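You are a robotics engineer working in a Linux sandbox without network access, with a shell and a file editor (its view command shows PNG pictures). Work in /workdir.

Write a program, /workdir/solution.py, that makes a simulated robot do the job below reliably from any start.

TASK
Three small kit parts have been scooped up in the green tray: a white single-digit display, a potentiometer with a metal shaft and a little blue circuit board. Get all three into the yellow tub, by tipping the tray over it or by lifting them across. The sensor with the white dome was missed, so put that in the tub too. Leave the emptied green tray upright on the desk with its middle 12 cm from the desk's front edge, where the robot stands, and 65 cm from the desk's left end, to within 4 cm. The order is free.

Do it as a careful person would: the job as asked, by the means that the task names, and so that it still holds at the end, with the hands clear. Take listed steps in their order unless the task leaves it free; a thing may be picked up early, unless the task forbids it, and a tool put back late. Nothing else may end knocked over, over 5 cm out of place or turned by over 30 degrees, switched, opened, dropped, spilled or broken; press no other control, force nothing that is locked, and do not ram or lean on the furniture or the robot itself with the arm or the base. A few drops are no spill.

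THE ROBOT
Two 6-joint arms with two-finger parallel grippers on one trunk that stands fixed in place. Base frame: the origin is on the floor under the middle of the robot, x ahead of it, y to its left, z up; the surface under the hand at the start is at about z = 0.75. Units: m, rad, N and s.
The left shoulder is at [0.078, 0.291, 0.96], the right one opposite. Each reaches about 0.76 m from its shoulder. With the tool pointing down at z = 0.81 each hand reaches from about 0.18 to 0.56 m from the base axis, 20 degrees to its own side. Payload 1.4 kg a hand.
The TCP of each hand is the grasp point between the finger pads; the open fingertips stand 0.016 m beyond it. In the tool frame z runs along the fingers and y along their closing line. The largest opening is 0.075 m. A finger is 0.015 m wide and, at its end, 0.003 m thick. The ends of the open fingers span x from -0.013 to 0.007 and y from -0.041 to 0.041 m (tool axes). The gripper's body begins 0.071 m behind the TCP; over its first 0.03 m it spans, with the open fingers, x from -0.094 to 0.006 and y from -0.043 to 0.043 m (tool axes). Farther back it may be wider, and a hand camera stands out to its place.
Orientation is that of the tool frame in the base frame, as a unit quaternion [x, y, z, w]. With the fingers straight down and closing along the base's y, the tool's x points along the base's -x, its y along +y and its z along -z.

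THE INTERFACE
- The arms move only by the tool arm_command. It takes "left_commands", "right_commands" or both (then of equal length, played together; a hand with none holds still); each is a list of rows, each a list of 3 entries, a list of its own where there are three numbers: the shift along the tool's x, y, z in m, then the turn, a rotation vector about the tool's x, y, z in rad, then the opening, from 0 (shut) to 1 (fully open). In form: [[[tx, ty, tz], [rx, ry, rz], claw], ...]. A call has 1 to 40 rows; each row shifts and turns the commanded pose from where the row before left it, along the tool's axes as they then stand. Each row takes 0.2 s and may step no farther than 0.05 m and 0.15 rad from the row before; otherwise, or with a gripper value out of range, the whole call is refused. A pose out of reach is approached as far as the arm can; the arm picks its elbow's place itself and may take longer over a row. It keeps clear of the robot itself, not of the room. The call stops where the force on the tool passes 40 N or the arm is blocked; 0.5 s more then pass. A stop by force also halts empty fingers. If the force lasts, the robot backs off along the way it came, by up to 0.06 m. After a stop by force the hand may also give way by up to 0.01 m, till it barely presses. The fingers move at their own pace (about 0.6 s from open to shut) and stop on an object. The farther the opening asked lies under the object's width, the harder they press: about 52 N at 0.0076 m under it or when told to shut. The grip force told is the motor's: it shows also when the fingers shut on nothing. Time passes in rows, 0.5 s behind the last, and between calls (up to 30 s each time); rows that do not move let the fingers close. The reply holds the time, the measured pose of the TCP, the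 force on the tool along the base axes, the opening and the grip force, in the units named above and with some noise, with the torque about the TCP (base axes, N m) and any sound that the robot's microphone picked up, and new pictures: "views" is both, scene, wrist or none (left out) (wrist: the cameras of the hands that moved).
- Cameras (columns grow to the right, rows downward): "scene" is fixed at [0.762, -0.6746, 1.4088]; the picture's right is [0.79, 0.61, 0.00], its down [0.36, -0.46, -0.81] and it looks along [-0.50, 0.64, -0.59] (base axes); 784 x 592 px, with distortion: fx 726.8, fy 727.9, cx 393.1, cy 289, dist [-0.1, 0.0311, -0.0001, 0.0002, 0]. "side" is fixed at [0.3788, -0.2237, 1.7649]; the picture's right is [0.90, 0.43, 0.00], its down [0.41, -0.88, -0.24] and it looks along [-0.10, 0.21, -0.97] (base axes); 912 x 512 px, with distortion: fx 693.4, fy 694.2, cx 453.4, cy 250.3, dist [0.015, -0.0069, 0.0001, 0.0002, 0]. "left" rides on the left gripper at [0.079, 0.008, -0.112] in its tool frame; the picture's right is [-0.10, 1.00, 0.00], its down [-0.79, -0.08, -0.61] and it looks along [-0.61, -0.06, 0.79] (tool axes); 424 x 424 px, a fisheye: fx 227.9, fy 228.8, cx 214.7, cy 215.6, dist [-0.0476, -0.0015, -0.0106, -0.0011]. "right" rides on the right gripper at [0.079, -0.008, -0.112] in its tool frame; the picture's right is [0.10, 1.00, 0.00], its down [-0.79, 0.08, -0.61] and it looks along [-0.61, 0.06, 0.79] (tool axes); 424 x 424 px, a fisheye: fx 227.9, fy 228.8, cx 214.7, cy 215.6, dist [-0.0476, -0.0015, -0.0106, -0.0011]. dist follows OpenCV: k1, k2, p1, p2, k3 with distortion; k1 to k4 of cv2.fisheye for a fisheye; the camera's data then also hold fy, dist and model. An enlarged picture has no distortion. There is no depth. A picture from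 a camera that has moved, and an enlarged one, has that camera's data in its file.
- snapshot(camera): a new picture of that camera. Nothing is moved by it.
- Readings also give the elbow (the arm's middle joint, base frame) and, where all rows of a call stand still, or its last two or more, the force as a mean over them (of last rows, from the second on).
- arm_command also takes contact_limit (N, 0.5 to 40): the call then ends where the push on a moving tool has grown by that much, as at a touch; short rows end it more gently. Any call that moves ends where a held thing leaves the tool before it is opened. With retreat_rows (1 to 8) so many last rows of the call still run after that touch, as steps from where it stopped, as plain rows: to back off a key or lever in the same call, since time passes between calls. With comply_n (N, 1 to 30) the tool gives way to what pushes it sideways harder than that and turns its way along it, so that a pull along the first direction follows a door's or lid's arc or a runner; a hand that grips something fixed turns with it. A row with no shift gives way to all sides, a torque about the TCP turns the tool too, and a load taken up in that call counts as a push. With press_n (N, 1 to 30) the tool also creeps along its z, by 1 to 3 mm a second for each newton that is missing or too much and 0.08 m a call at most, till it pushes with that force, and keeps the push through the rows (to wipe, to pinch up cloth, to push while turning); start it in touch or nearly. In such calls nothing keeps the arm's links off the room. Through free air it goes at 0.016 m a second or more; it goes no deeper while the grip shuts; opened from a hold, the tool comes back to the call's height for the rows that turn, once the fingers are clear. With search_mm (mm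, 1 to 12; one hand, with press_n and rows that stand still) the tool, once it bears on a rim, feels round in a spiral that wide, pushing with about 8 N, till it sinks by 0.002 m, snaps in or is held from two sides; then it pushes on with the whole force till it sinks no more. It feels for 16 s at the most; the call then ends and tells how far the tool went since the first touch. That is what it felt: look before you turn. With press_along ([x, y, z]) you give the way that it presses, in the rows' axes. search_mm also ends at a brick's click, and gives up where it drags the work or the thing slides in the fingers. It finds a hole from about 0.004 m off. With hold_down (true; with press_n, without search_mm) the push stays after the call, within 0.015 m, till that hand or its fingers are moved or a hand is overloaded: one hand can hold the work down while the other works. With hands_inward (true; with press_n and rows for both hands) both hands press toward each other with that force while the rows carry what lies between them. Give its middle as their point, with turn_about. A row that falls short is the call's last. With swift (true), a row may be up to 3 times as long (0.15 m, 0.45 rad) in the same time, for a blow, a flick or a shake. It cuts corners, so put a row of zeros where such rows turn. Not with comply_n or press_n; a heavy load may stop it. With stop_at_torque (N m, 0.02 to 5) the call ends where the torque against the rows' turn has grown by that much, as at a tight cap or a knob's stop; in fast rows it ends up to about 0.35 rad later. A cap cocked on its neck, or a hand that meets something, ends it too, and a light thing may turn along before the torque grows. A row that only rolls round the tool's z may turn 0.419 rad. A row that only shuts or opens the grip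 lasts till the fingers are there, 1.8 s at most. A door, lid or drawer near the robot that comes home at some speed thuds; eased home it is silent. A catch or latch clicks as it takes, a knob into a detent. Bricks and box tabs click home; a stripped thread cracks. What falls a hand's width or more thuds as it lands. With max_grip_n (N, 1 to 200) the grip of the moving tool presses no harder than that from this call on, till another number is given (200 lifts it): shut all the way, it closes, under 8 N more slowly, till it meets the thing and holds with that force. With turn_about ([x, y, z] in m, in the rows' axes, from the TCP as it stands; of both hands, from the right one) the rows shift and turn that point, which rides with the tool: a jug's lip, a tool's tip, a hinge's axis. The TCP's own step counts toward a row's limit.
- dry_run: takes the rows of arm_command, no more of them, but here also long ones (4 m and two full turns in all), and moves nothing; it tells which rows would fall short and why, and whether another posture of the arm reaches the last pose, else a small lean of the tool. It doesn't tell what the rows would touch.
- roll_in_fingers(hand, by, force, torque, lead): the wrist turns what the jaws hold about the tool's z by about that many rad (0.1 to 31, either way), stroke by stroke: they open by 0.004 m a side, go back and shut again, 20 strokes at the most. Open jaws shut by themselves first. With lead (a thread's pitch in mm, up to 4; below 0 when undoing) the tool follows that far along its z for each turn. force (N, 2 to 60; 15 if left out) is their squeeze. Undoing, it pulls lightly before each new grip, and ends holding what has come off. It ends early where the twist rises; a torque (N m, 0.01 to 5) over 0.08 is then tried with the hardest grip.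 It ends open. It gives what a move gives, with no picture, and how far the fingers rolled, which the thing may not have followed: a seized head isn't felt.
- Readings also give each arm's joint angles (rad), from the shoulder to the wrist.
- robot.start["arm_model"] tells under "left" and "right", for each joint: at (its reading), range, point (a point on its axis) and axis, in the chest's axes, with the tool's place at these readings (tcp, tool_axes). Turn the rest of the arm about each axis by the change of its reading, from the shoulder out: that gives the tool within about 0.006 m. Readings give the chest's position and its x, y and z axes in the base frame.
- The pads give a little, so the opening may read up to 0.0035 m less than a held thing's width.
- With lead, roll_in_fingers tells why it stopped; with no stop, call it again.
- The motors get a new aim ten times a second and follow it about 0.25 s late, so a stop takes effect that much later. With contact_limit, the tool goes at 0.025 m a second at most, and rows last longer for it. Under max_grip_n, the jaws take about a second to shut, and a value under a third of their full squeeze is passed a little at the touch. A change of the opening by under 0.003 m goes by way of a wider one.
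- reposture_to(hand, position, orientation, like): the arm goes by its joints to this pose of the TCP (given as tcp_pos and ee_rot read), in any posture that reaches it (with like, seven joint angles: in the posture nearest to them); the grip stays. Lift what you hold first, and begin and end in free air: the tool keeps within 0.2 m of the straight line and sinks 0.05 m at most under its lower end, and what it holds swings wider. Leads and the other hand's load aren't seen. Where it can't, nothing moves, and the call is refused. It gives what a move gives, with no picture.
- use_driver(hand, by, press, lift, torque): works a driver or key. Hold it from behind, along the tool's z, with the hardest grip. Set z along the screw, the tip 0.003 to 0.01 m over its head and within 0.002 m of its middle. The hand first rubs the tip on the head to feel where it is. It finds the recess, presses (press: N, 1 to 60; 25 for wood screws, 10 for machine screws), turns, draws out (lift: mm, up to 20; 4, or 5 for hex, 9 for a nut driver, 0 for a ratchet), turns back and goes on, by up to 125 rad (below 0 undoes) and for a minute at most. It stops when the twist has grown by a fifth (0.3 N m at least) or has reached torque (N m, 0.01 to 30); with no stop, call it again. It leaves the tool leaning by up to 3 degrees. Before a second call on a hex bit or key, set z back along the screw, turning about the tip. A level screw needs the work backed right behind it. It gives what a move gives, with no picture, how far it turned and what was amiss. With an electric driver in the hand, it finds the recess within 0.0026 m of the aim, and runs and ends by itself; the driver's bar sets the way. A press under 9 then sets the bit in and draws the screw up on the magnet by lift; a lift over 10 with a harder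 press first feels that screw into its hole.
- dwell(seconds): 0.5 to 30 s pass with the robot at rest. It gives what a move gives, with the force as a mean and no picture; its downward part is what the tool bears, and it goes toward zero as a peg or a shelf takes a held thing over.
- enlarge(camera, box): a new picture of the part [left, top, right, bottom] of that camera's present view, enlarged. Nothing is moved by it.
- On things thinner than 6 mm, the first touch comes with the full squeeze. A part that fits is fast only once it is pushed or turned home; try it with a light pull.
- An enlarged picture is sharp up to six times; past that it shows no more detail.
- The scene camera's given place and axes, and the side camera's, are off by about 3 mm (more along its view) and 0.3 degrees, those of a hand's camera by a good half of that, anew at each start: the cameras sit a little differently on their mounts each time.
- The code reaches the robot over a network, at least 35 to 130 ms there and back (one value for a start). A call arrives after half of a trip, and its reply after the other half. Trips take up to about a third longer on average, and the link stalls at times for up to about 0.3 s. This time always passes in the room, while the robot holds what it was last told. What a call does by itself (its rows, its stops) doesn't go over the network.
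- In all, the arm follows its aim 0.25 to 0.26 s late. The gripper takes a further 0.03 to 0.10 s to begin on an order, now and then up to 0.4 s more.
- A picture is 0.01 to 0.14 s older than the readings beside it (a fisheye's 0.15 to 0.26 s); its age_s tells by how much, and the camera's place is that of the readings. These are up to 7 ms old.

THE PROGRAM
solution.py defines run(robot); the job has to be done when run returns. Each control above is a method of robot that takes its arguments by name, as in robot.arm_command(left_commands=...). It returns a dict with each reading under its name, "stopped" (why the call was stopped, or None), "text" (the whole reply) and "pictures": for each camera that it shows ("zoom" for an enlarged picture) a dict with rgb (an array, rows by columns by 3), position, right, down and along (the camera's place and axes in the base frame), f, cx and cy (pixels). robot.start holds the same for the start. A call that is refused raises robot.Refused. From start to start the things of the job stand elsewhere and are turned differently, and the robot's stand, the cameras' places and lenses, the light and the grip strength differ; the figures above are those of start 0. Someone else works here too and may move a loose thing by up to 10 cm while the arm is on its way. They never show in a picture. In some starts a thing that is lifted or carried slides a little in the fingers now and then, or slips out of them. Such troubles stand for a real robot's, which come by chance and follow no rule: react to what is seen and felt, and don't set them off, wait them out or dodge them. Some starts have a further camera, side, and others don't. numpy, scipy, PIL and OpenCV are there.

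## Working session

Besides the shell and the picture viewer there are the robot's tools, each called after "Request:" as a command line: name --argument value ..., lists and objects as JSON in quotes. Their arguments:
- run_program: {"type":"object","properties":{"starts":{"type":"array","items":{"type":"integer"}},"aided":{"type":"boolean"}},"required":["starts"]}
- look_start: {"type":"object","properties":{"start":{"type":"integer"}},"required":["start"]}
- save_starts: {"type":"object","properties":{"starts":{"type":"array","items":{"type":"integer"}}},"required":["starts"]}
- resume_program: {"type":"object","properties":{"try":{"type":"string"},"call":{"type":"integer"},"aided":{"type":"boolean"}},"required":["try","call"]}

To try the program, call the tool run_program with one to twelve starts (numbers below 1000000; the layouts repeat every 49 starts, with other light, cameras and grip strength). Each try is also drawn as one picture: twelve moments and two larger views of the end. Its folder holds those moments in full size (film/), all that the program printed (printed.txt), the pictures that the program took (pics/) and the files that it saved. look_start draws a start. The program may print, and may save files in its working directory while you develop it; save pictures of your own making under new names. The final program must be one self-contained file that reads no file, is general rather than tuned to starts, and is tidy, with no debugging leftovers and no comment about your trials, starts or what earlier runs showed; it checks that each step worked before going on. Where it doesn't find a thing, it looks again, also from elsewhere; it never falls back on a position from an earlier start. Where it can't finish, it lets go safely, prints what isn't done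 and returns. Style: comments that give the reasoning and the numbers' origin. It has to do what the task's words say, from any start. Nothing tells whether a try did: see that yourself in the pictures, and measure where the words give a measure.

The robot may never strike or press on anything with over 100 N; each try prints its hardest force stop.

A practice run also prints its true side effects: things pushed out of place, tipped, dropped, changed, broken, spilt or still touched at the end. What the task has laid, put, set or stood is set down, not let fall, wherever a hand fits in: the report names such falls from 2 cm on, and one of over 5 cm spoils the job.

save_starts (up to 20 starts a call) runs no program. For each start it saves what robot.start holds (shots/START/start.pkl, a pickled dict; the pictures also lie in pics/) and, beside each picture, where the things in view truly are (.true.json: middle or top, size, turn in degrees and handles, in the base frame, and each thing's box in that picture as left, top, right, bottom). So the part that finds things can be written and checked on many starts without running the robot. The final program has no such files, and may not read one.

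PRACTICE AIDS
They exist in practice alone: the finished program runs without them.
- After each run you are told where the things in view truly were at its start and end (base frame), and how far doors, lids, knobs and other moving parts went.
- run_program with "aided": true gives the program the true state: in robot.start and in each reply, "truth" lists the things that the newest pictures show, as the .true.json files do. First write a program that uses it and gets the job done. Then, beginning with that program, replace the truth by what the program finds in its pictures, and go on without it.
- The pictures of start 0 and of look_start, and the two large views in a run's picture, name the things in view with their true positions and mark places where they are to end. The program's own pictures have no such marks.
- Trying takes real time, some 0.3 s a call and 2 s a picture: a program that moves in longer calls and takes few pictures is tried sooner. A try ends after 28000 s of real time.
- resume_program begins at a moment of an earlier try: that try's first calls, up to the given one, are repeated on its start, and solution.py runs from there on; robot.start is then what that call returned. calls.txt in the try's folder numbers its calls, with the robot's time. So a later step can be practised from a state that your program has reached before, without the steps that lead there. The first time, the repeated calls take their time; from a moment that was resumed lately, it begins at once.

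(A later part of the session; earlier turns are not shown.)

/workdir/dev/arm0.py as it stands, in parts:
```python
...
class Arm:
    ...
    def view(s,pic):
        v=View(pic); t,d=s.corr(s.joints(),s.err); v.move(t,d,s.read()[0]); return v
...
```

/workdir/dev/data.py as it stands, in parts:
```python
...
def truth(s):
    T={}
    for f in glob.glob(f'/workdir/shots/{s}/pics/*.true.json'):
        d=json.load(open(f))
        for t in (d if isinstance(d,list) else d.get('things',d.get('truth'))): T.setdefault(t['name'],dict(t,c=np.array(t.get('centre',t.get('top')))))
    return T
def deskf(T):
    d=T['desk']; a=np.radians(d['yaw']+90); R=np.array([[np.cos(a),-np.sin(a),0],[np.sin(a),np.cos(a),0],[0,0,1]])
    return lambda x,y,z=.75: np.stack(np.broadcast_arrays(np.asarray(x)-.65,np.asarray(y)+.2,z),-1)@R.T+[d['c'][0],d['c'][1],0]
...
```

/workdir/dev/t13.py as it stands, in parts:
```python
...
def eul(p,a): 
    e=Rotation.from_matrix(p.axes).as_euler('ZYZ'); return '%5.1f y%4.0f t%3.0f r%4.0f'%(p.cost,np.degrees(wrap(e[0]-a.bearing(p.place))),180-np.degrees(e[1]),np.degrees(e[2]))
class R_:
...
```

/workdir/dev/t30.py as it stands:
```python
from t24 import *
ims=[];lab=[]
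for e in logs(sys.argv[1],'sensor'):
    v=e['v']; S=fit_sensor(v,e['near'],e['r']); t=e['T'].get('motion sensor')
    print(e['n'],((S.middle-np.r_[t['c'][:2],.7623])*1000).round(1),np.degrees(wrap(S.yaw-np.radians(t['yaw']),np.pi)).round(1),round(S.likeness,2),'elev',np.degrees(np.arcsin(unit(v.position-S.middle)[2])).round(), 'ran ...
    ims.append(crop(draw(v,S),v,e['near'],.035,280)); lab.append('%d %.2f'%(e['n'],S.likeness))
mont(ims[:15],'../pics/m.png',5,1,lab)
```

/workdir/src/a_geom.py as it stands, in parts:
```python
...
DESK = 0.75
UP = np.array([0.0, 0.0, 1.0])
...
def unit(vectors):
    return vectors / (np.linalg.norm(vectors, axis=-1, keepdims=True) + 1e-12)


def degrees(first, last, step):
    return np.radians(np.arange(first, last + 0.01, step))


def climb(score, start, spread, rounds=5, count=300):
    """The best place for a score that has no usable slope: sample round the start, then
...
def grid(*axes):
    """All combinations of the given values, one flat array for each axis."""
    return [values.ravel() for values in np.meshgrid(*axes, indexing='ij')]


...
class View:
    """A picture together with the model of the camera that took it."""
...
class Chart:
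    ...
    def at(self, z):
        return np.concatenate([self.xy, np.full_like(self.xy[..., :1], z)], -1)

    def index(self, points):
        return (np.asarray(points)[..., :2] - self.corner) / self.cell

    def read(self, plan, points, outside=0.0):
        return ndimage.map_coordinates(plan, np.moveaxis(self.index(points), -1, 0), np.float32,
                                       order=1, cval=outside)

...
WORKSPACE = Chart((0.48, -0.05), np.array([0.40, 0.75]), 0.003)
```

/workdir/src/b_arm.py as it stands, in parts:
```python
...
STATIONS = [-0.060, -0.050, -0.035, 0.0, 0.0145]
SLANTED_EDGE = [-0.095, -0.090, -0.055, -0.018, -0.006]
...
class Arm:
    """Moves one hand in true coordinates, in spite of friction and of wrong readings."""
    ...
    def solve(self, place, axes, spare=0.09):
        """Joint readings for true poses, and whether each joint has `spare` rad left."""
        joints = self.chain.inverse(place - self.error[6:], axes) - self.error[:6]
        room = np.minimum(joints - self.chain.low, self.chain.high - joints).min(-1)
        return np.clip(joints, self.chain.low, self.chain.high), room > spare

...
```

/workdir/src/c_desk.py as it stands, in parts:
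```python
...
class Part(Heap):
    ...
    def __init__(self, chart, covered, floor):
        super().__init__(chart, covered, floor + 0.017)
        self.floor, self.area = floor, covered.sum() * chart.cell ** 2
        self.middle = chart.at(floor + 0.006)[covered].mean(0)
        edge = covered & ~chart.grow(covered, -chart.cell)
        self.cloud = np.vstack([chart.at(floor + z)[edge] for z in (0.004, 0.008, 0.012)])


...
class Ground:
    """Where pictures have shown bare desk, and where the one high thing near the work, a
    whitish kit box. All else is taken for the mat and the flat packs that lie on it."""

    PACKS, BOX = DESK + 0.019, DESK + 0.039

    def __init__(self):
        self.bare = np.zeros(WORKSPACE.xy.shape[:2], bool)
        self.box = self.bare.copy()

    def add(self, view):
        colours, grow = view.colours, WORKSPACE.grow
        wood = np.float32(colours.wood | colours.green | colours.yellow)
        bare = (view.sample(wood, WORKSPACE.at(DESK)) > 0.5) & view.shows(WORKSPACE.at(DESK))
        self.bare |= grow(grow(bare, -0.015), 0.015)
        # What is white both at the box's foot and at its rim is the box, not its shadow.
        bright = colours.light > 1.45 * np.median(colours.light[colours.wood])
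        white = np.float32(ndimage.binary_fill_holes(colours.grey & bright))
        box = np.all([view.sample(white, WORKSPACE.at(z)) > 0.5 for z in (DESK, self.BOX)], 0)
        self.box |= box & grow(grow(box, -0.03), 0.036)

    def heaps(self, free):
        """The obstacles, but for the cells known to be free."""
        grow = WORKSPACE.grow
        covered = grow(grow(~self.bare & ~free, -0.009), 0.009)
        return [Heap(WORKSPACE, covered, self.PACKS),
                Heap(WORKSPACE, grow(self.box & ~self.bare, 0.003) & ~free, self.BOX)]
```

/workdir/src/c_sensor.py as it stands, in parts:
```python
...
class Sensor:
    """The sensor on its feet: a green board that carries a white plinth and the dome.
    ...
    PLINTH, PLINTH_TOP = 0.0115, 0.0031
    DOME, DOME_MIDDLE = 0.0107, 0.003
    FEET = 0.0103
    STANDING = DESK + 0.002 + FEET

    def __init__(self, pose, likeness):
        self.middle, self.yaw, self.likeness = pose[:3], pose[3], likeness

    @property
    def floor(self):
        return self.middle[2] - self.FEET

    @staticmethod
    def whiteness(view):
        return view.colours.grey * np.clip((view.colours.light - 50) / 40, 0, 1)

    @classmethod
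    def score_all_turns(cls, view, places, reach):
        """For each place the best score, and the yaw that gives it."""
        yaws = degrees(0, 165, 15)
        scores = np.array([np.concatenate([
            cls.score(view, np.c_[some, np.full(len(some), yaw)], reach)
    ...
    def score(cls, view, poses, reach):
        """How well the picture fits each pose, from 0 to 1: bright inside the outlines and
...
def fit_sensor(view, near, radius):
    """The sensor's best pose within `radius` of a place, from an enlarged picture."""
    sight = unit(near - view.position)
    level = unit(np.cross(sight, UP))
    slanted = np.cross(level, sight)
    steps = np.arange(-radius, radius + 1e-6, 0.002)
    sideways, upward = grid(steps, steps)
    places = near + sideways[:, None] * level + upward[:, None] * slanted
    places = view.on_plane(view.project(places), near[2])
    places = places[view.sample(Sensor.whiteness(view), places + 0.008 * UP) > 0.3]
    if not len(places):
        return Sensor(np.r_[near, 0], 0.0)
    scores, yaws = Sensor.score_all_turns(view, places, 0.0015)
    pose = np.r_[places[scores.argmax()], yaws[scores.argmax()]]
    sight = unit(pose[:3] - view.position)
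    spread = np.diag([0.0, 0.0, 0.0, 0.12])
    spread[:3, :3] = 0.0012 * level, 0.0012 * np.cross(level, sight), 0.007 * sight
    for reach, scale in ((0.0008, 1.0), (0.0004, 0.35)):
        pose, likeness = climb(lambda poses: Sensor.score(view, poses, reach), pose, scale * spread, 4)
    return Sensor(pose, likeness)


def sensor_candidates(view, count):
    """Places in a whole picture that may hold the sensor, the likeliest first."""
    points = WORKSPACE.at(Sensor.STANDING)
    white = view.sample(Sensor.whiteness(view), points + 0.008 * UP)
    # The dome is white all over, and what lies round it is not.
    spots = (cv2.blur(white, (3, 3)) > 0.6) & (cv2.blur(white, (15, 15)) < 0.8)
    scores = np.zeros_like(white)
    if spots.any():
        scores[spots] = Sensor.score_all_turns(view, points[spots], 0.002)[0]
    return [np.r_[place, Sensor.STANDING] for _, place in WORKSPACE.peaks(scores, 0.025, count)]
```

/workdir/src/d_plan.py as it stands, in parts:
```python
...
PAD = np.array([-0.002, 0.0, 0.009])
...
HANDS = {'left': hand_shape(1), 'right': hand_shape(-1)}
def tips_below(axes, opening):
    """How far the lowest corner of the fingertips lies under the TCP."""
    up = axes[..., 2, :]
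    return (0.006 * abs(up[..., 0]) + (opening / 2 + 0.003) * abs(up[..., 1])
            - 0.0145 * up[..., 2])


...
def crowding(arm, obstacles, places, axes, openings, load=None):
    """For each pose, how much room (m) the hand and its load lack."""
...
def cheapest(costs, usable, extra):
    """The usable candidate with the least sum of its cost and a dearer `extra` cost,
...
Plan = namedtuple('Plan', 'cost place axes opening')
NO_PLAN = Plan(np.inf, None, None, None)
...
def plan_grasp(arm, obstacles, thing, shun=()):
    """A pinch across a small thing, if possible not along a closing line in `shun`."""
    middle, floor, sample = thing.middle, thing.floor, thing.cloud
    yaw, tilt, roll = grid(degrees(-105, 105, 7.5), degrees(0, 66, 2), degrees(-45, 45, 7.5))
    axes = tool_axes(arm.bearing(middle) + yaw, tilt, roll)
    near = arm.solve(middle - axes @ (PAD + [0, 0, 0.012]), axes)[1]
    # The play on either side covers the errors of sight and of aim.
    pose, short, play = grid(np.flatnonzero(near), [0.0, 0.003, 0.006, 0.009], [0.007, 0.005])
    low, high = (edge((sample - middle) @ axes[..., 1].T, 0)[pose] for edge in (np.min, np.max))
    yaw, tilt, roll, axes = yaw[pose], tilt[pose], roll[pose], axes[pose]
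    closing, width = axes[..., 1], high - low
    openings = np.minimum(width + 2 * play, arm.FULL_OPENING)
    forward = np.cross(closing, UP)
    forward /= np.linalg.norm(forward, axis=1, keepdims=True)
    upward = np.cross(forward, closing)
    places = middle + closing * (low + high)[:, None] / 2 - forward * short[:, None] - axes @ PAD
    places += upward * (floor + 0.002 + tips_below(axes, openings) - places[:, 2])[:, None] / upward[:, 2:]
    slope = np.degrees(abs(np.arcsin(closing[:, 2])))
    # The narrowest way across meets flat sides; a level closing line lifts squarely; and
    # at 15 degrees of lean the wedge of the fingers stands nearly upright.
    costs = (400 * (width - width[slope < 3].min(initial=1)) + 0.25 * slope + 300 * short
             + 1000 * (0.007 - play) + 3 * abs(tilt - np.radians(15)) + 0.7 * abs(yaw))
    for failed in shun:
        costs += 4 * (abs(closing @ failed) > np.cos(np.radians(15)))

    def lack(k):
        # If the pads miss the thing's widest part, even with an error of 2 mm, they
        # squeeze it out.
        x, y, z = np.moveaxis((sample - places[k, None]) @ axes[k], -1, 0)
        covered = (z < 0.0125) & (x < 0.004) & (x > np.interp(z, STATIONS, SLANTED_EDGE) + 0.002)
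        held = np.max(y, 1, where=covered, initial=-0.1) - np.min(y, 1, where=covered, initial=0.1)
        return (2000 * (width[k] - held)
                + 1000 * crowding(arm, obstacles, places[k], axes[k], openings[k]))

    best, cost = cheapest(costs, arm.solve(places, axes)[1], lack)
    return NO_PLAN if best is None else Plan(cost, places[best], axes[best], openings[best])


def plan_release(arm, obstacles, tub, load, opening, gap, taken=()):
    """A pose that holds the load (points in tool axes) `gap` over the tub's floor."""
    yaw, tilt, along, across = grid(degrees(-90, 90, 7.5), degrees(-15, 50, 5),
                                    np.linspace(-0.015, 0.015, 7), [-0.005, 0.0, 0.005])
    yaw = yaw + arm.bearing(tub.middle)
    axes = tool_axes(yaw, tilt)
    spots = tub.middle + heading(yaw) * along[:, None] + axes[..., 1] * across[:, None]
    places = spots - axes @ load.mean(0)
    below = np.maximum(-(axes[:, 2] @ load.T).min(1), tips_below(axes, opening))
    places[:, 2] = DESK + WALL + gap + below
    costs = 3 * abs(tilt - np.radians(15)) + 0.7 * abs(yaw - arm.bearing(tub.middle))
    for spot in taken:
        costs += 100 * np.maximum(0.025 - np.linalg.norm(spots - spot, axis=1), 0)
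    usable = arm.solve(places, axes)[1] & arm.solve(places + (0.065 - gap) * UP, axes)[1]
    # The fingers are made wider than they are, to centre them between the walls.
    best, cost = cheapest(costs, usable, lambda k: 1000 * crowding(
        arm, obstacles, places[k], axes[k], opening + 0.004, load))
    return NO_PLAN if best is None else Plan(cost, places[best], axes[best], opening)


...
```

View /workdir/pics/m.png

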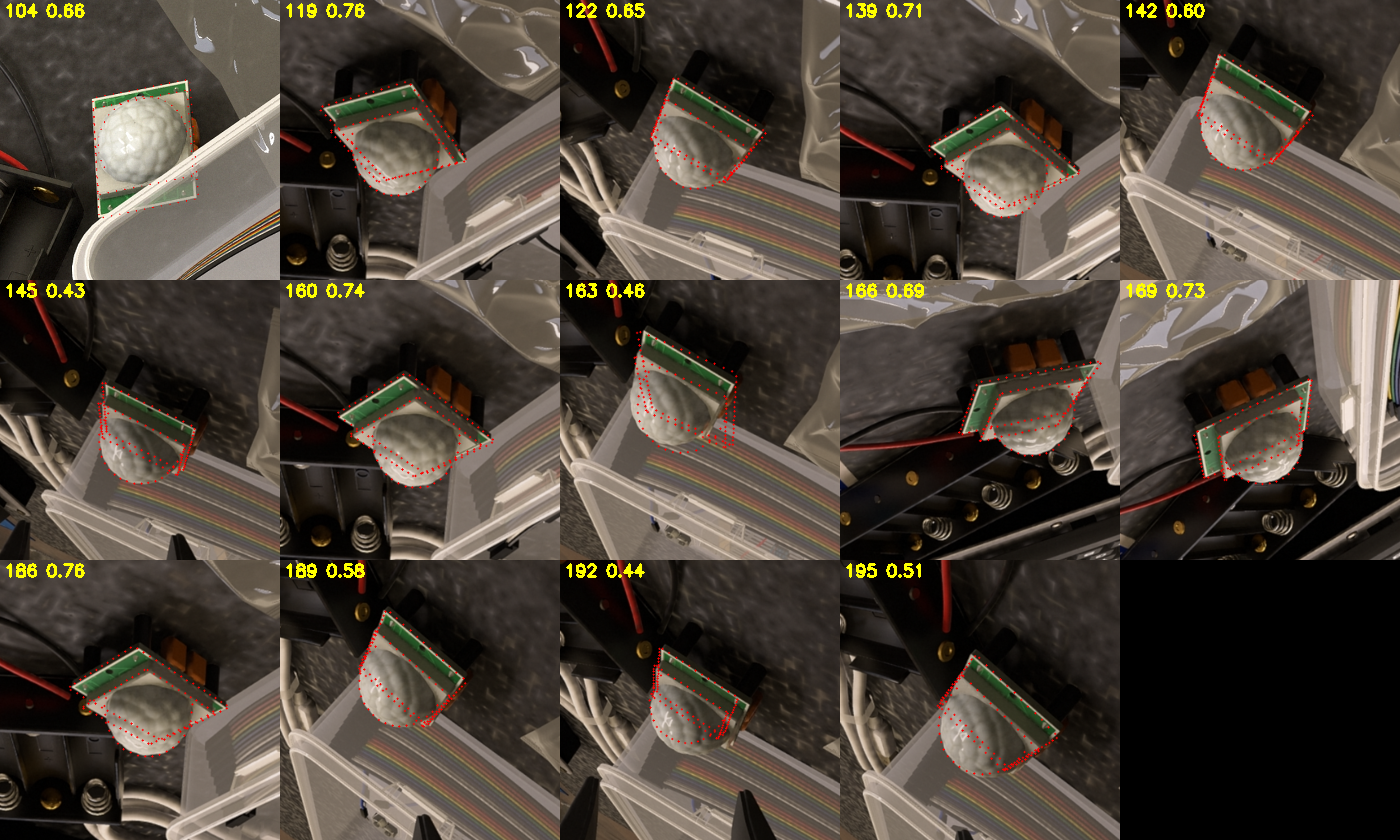

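```bash
cd /workdir; python - <<'E'
s=open('src/d_plan.py').read()
a=s.index('    # The play on either side'); b=s.index('def plan_release')
s=s[:a]+'''    # The play on either side covers the errors of sight and of aim.
    pose, ahead, play = grid(np.flatnonzero(near), np.linspace(-0.004, 0.006, 6), [0.007, 0.005])
    low, high = (edge((thing.cloud - middle) @ axes[..., 1].T, 0)[pose] for edge in (np.min, np.max))
    yaw, tilt, axes = yaw[pose], tilt[pose], axes[pose]
    closing, width = axes[..., 1], high - low
    openings = np.minimum(width + 2 * play, arm.FULL_OPENING)
    forward = unit(np.cross(closing, UP))
    upward = np.cross(forward, closing)
    places = middle + closing * (low + high)[:, None] / 2 + forward * ahead[:, None] - axes @ PAD
    sunk = thing.floor + 0.002 + tips_below(axes, openings) - places[:, 2]
    places += upward * (sunk / upward[:, 2])[:, None]
    # Pads that do not reach some way past the thing's middle squeeze it out.
    x, _, z = np.einsum('ni,nij->jn', middle - places, axes)
    cover = np.min([STATIONS[-1] - z, 0.006 - x, 0.75 * (x - np.interp(z, STATIONS, SLANTED_EDGE))], 0)
    slope = np.degrees(abs(np.arcsin(closing[:, 2])))
    # The narrowest way across meets flat sides; a level closing line lifts squarely; and
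    # at 15 degrees of lean the wedge of the fingers stands nearly upright.
    costs = (400 * (width - width[slope < 3].min(initial=1)) + 0.2 * slope
             + 1e6 * np.maximum(0.0055 - cover, 0) ** 2 + 1000 * (0.007 - play)
             + 3 * abs(tilt - np.radians(15)) + 0.7 * abs(yaw))
    for failed in shun:
        costs += 3 * (abs(closing @ failed) > np.cos(np.radians(12)))
    best, cost = cheapest(costs, arm.solve(places, axes, spare=0.05)[1], lambda k: 1000 * crowding(
        arm, obstacles, places[k], axes[k], openings[k]))
    return NO_PLAN if best is None else Plan(cost, places[best], axes[best], openings[best])


'''+s[b:]
s=s.replace("    middle, floor, sample = thing.middle, thing.floor, thing.cloud\n","    middle = thing.core\n")
s=s.replace("degrees(0, 66, 2), degrees(-45, 45, 7.5))","np.r_[degrees(0, 42, 3), degrees(44, 64, 1)],\n                           degrees(-40, 40, 5))").replace("(PAD + [0, 0, 0.012])","(PAD + [0, 0, 0.008])")
open('src/d_plan.py','w').write(s)
s=open('src/c_desk.py').read()
s=s.replace("self.middle = chart.at(floor + 0.006)","self.middle = self.core = chart.at(floor + 0.006)").replace("PACKS, BOX = DESK + 0.019,","PACKS, BOX = DESK + 0.013,")
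open('src/c_desk.py','w').write(s)
s=open('src/c_sensor.py').read()
s=s.replace('''    @property
    def floor''','''    @property
    def core(self):
        return self.middle + self.DOME_MIDDLE * UP

    @property
    def floor''')
a=s.index("    pose = np.r_[places[scores"); b=s.index("def sensor_candidates")
s=s[:a]+'''    sight = unit(places[scores.argmax()] - view.position)
    spread = np.diag([0.0, 0.0, 0.0, 0.1])
    spread[:3, :3] = 0.001 * level, 0.001 * np.cross(level, sight), 0.006 * sight
    fits = []
    for start in np.argsort(-scores)[:3]:
        pose = np.r_[places[start], yaws[start]]
        for reach, scale in ((0.0007, 1.0), (0.00035, 0.4)):
            pose, likeness = climb(lambda poses: Sensor.score(view, poses, reach), pose, scale * spread, 4)
        fits.append(Sensor(pose, likeness))
    return max(fits, key=lambda fit: fit.likeness)


'''+s[b:]
open('src/c_sensor.py','w').write(s)
E
cat > dev/t23.py <<'E'
from t13 import *
import warnings; warnings.simplefilter('ignore')
for s in map(int,sys.argv[1:]):
    t0=time.time();st=start(s);T=truth(s);f=deskf(T); a=Arm(R_(st),'right'); y0=np.radians(T['desk']['yaw']+90)
    S=Sensor(np.r_[f(.619,-.107,.7623),y0+np.radians(-34)],1); G=Ground(); G.add(View(st['pictures']['scene']));G.add(View(st['pictures']['side']))
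    gs=plan_grasp(a,G.heaps(np.linalg.norm((WORKSPACE.at(0)-S.middle)[...,:2],axis=-1)<.029),S)
    H=HANDS['right'][0]; cam=(H[H[:,0]>.06]@gs.axes.T+gs.place)[:,2].min()
    print('%2d'%s,eul(gs,a),'o%.0f'%(gs.opening*1000),'%.0fs'%(time.time()-t0),((S.core-gs.place)@gs.axes*1000).round(1),'cam %.3f'%cam)
E
cd dev; python t23.py 0 8 11 1 7 22 5 3 6 12; python t30.py 013_start8
```

```text
 0   2.7 y  45 t 36 r  10 o38 0s [-0.3  0.3  7.9] cam 0.804
 8  28.1 y  15 t 56 r -25 o34 1s [ 2.4 -0.8 12.2] cam 0.763
11  25.3 y  15 t 56 r -25 o34 1s [ 2.4 -0.8 12.2] cam 0.763
 1  15.1 y  23 t 53 r -15 o39 1s [ 0.4 -0.6 10.9] cam 0.764
 7   8.3 y  30 t 51 r -15 o38 1s [ 1.4 -0.5  9.2] cam 0.769
22   6.4 y  30 t 50 r  -5 o39 1s [-0.8 -0.2  7.4] cam 0.767
 5   3.7 y  38 t 49 r   5 o38 0s [0.5 0.2 5.8] cam 0.769
 3   4.0 y  38 t 42 r   0 o38 0s [-3.2 -0.   7.6] cam 0.787
 6   4.5 y  46 t 39 r   5 o38 1s [-0.9  0.2  7.1] cam 0.796
12   3.0 y  23 t 33 r  15 o38 1s [0.1 0.4 8.5] cam 0.813
104 [-3.8  3.3  9.8] -0.7 0.64 elev 62.0 range 0.821
119 [-6.8 -9.   2. ] -0.4 0.74 elev 33.0 range 0.237
122 [-5.8 -5.2 -0.7] -1.5 0.64 elev 26.0 range 0.165
139 [-7.6  0.4  1.9] 0.9 0.7 elev 35.0 range 0.243
142 [-4.  -6.4 -1.4] -3.8 0.59 elev 25.0 range 0.162
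145 [-5.5 -1.9 -0.4] 0.3 0.42 elev 19.0 range 0.165
160 [-12.5  -2.7   3.4] -1.7 0.73 elev 33.0 range 0.238
163 [-3.1 -3.1 -2.3] 2.4 0.55 elev 25.0 range 0.168
166 [-10.6   2.5   0.7] -1.1 0.67 elev 23.0 range 0.164
169 [-5.6 -2.  -0.6] 1.0 0.72 elev 26.0 range 0.173
186 [-10.8  -1.9   1.1] 2.6 0.75 elev 31.0 range 0.234
189 [-4.  -3.4 -2.6] -2.7 0.57 elev 26.0 range 0.169
192 [-6.2 -5.9 -0.8] 3.9 0.45 elev 19.0 range 0.16
195 [-1.1  6.6 -4. ] 0.3 0.49 elev 23.0 range 0.16
```

```bash
cd /workdir; ls; ls src dev runs; wc -l src/*.py; cat src/a_geom.py
```

```text
dev
pics
runs
shots
solution.py
src
start0
dev:
__pycache__
arm0.py
cal.pkl
cam.py
data.py
kin.py
lst.py
mont.py
mv.py
notes.txt
oracle.py
p1.py
p2.py
proto.py
spy.py
t1.py
t10.py
t11.py
t12.py
t13.py
t14.py
t15.py
t16.py
t17.py
t2.py
t20.py
t21.py
t22.py
t23.py
t24.py
t25.py
t26.py
t27.py
t28.py
t29.py
t3.py
t30.py
t4.py
t5.py
t6.py
t7.py
t8.py
t9.py
watch.py
zm.py

runs:
004_start0
005_start0
005_start7
006_start0
007_start0
008_start14
008_start8
009_start0
009_start3
009_start5
010_start0
010_start6
010_start8
011_start0
011_start3
011_start6
012_start0
012_start8
013_start0
013_start8

src:
__pycache__
a_geom.py
b_arm.py
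c_bins.py
c_desk.py
c_sensor.py
d_plan.py
f_job.py
  219 src/a_geom.py
  309 src/b_arm.py
  144 src/c_bins.py
   91 src/c_desk.py
  146 src/c_sensor.py
  217 src/d_plan.py
  342 src/f_job.py
 1468 total
from collections import namedtuple
from contextlib import suppress
from copy import copy
from functools import cached_property

import cv2
import numpy as np
from scipy import ndimage
from scipy.optimize import least_squares
from scipy.spatial import cKDTree
from scipy.spatial.transform import Rotation

DESK = 0.75
UP = np.array([0.0, 0.0, 1.0])


# ---------------------------------------------------------------- geometry

def rot(vector):
    """Rotation matrix (or a stack of them) from a rotation vector."""
    return Rotation.from_rotvec(vector).as_matrix()


def rotvec(matrix):
    return Rotation.from_matrix(matrix).as_rotvec()


def heading(angle):
    """Level unit vector (or a stack of them) at this angle from the base's x."""
    return np.stack([np.cos(angle), np.sin(angle), np.zeros_like(angle)], -1)


def wrap(angle, period=2 * np.pi):
    return (angle + period / 2) % period - period / 2


def dot(a, b):
    return np.sum(a * b, -1)


def unit(vectors):
    return vectors / (np.linalg.norm(vectors, axis=-1, keepdims=True) + 1e-12)


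def degrees(first, last, step):
    return np.radians(np.arange(first, last + 0.01, step))


def climb(score, start, spread, rounds=5, count=300):
    """The best place for a score that has no usable slope: sample round the start, then
    ever more closely round the best tenth. `spread` has one direction in each row."""
    random = np.random.default_rng(0)
    middle, scatter = np.asarray(start, float), spread.T @ spread
    for _ in range(rounds):
        trials = np.vstack([middle, random.multivariate_normal(middle, scatter, count)])
        values = score(trials)
        best = trials[np.argsort(-values)[:count // 10]]
        middle, scatter = best[:count // 30].mean(0), np.cov(best.T) + 0.05 * scatter
    return best[0], values.max()


def grid(*axes):
    """All combinations of the given values, one flat array for each axis."""
    return [values.ravel() for values in np.meshgrid(*axes, indexing='ij')]


def tool_axes(yaw, tilt=0.0, roll=0.0):
    """The tool pointing down, leant by `tilt` so that its tips point toward the
    heading `yaw`, then rolled about its fingers. With no roll the closing line is
    level and the camera trails behind the heading."""
    angles = np.stack(np.broadcast_arrays(yaw, np.pi - np.asarray(tilt), roll), -1)
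    return Rotation.from_euler('ZYZ', angles).as_matrix()


class View:
    """A picture together with the model of the camera that took it."""

    def __init__(self, picture):
        self.rgb = picture['rgb']
        self.position = np.array(picture['position'], float)
        u, _, vt = np.linalg.svd([picture['right'], picture['down'], picture['along']])
        self.axes = u @ vt
        self.focal = np.array([picture['f'], picture.get('fy', picture['f'])])
        self.centre = np.array([picture['cx'], picture['cy']])
        self.fisheye = picture.get('model') == 'fisheye'
        k = list(picture.get('dist', np.zeros(5)))
        # The tangential terms (0.0002 at most) move no pixel by more than 0.2.
        radial = k[:4] if self.fisheye else [k[0], k[1], k[4]]
        self.lens = np.poly1d(radial[::-1] + [1.0])
        self.size = np.array(self.rgb.shape[1::-1])
        self.hand = np.zeros(self.rgb.shape[:2], np.float32)

    def project(self, points):
        """Pixels of base-frame points; far outside the picture for unseen ones."""
        local = (np.asarray(points) - self.position) @ self.axes.T
        sideways = np.hypot(local[..., 0], local[..., 1]) + 1e-12
        angle = np.arctan2(sideways, local[..., 2])
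        radius = angle if self.fisheye else np.tan(np.minimum(angle, 1.4))
        scale = radius * self.lens(radius ** 2) / sideways
        pixels = self.centre + self.focal * local[..., :2] * scale[..., None]
        # The fisheye's image circle ends near 1.03 rad from its axis.
        return np.where((angle < (1.03 if self.fisheye else 1.4))[..., None], pixels, -1e4)

    def rays(self, pixels):
        flat = (np.asarray(pixels, float) - self.centre) / self.focal
        bent = np.linalg.norm(flat, axis=-1, keepdims=True) + 1e-12
        radius = bent
        for _ in range(8):
            radius = bent / self.lens(radius ** 2)
        angle = radius if self.fisheye else np.arctan(radius)
        return np.concatenate([flat / bent * np.sin(angle), np.cos(angle)], -1) @ self.axes

    def on_plane(self, pixels, z):
        """Where the pixels' rays meet the level plane at height z."""
        rays = self.rays(pixels)
        return self.position + rays * (z - self.position[2]) / np.minimum(rays[..., 2:], -0.02)

    def shows(self, points):
        """Whether points are in the picture and not behind the camera's own hand."""
        return self.sample(self.hand, points, outside=1.0) < 0.1

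    def sample(self, image, points, outside=0.0):
        """Values of an image of this view's size where the points appear in it."""
        pixels = self.project(points)
        return ndimage.map_coordinates(image, [pixels[..., 1], pixels[..., 0]], np.float32,
                                       order=1, cval=outside)

    def box_around(self, point, radius):
        """The part of the picture that holds a ball of this radius."""
        ball = point + radius * np.vstack([self.axes, -self.axes])
        pixels = self.project(ball[self.project(ball)[:, 0] > -1e3])
        if len(pixels) < 3:
            return None
        low = np.clip(pixels.min(0), 0, self.size).astype(int)
        high = np.clip(pixels.max(0), 0, self.size).astype(int)
        return [*low.tolist(), *high.tolist()] if min(high - low) >= 12 else None

    def move(self, turn, shift, pivot):
        """Turn the camera about a pivot and shift it, to correct its given place."""
        self.position = pivot + turn @ (self.position - pivot) + shift
        self.axes = self.axes @ turn.T

    @cached_property
    def colours(self):
        return Colours(self.rgb)


def take_picture(robot, camera, box=None):
    if box:
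        return View(robot.enlarge(camera=camera, box=box)['pictures']['zoom'])
    return View(robot.snapshot(camera=camera)['pictures'][camera])


class Colours:
    """A picture's colours as logarithmic ratios, which shade leaves almost alone."""

    def __init__(self, rgb):
        # The small offset keeps the grain of black pixels from counting as colour.
        self.rgb = cv2.GaussianBlur(rgb, (0, 0), 0.8).astype(np.float32) + 2
        red, green, blue = np.moveaxis(self.rgb, -1, 0)
        self.light = self.rgb.max(-1)
        self.shade = np.log(self.rgb.mean(-1) + 6)
        self.red, self.blue = np.log(red / green), np.log(blue / green)
        # (red, blue) is near (-0.3, -0.4) on the tray, (0.4, -1 or less) on the tub,
        # (0.3, -0.4) on wood and (0.05, -0.1) on grey things, each give or take 0.1.
        # The limits lie between these.
        lit = self.light > 14
        self.green = lit & (self.red < -0.12) & (self.blue < -0.18)
        self.yellow = lit & (self.red > 0.15) & (self.blue < -0.72)
        self.wood = lit & (self.red > 0.17) & (self.blue < -0.2) & ~self.yellow
        self.grey = (abs(self.red - 0.04) < 0.12) & (abs(self.blue + 0.08) < 0.2)


class Chart:
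    """A level grid of square cells on which pictures are laid out as a plan."""

    def __init__(self, middle, half, cell):
        self.cell = cell
        self.corner = np.asarray(middle)[:2] - half
        counts = np.round(2 * np.broadcast_to(half, 2) / cell).astype(int) + 1
        self.xy = self.corner + cell * np.moveaxis(np.indices(counts), 0, -1)

    def at(self, z):
        return np.concatenate([self.xy, np.full_like(self.xy[..., :1], z)], -1)

    def index(self, points):
        return (np.asarray(points)[..., :2] - self.corner) / self.cell

    def read(self, plan, points, outside=0.0):
        return ndimage.map_coordinates(plan, np.moveaxis(self.index(points), -1, 0), np.float32,
                                       order=1, cval=outside)

    def disc(self, radius):
        size = 2 * int(round(radius / self.cell)) + 1
        return cv2.getStructuringElement(cv2.MORPH_ELLIPSE, (size, size))

    def grow(self, mask, radius):
        """A mask widened by `radius`, or narrowed if that is negative."""
        change = cv2.dilate if radius > 0 else cv2.erode
        return change(mask.astype(np.uint8), self.disc(abs(radius))) > 0

    def depth(self, mask):
        """How far each cell lies within the mask."""
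        return self.cell * cv2.distanceTransform(mask.astype(np.uint8), cv2.DIST_L2, 5)

    def peaks(self, plan, apart, count):
        """The highest local maxima, as (value, place)."""
        top = (plan == cv2.dilate(plan, self.disc(apart))) & (plan > 0)
        found = []
        for value, place in sorted(zip(plan[top], self.xy[top]), key=lambda peak: -peak[0]):
            if all(np.linalg.norm(place - other) > apart for _, other in found):
                found.append((value, place))
            if len(found) == count:
                break
        return found


# All of the desk that either hand can reach, with a margin.
WORKSPACE = Chart((0.48, -0.05), np.array([0.40, 0.75]), 0.003)
```

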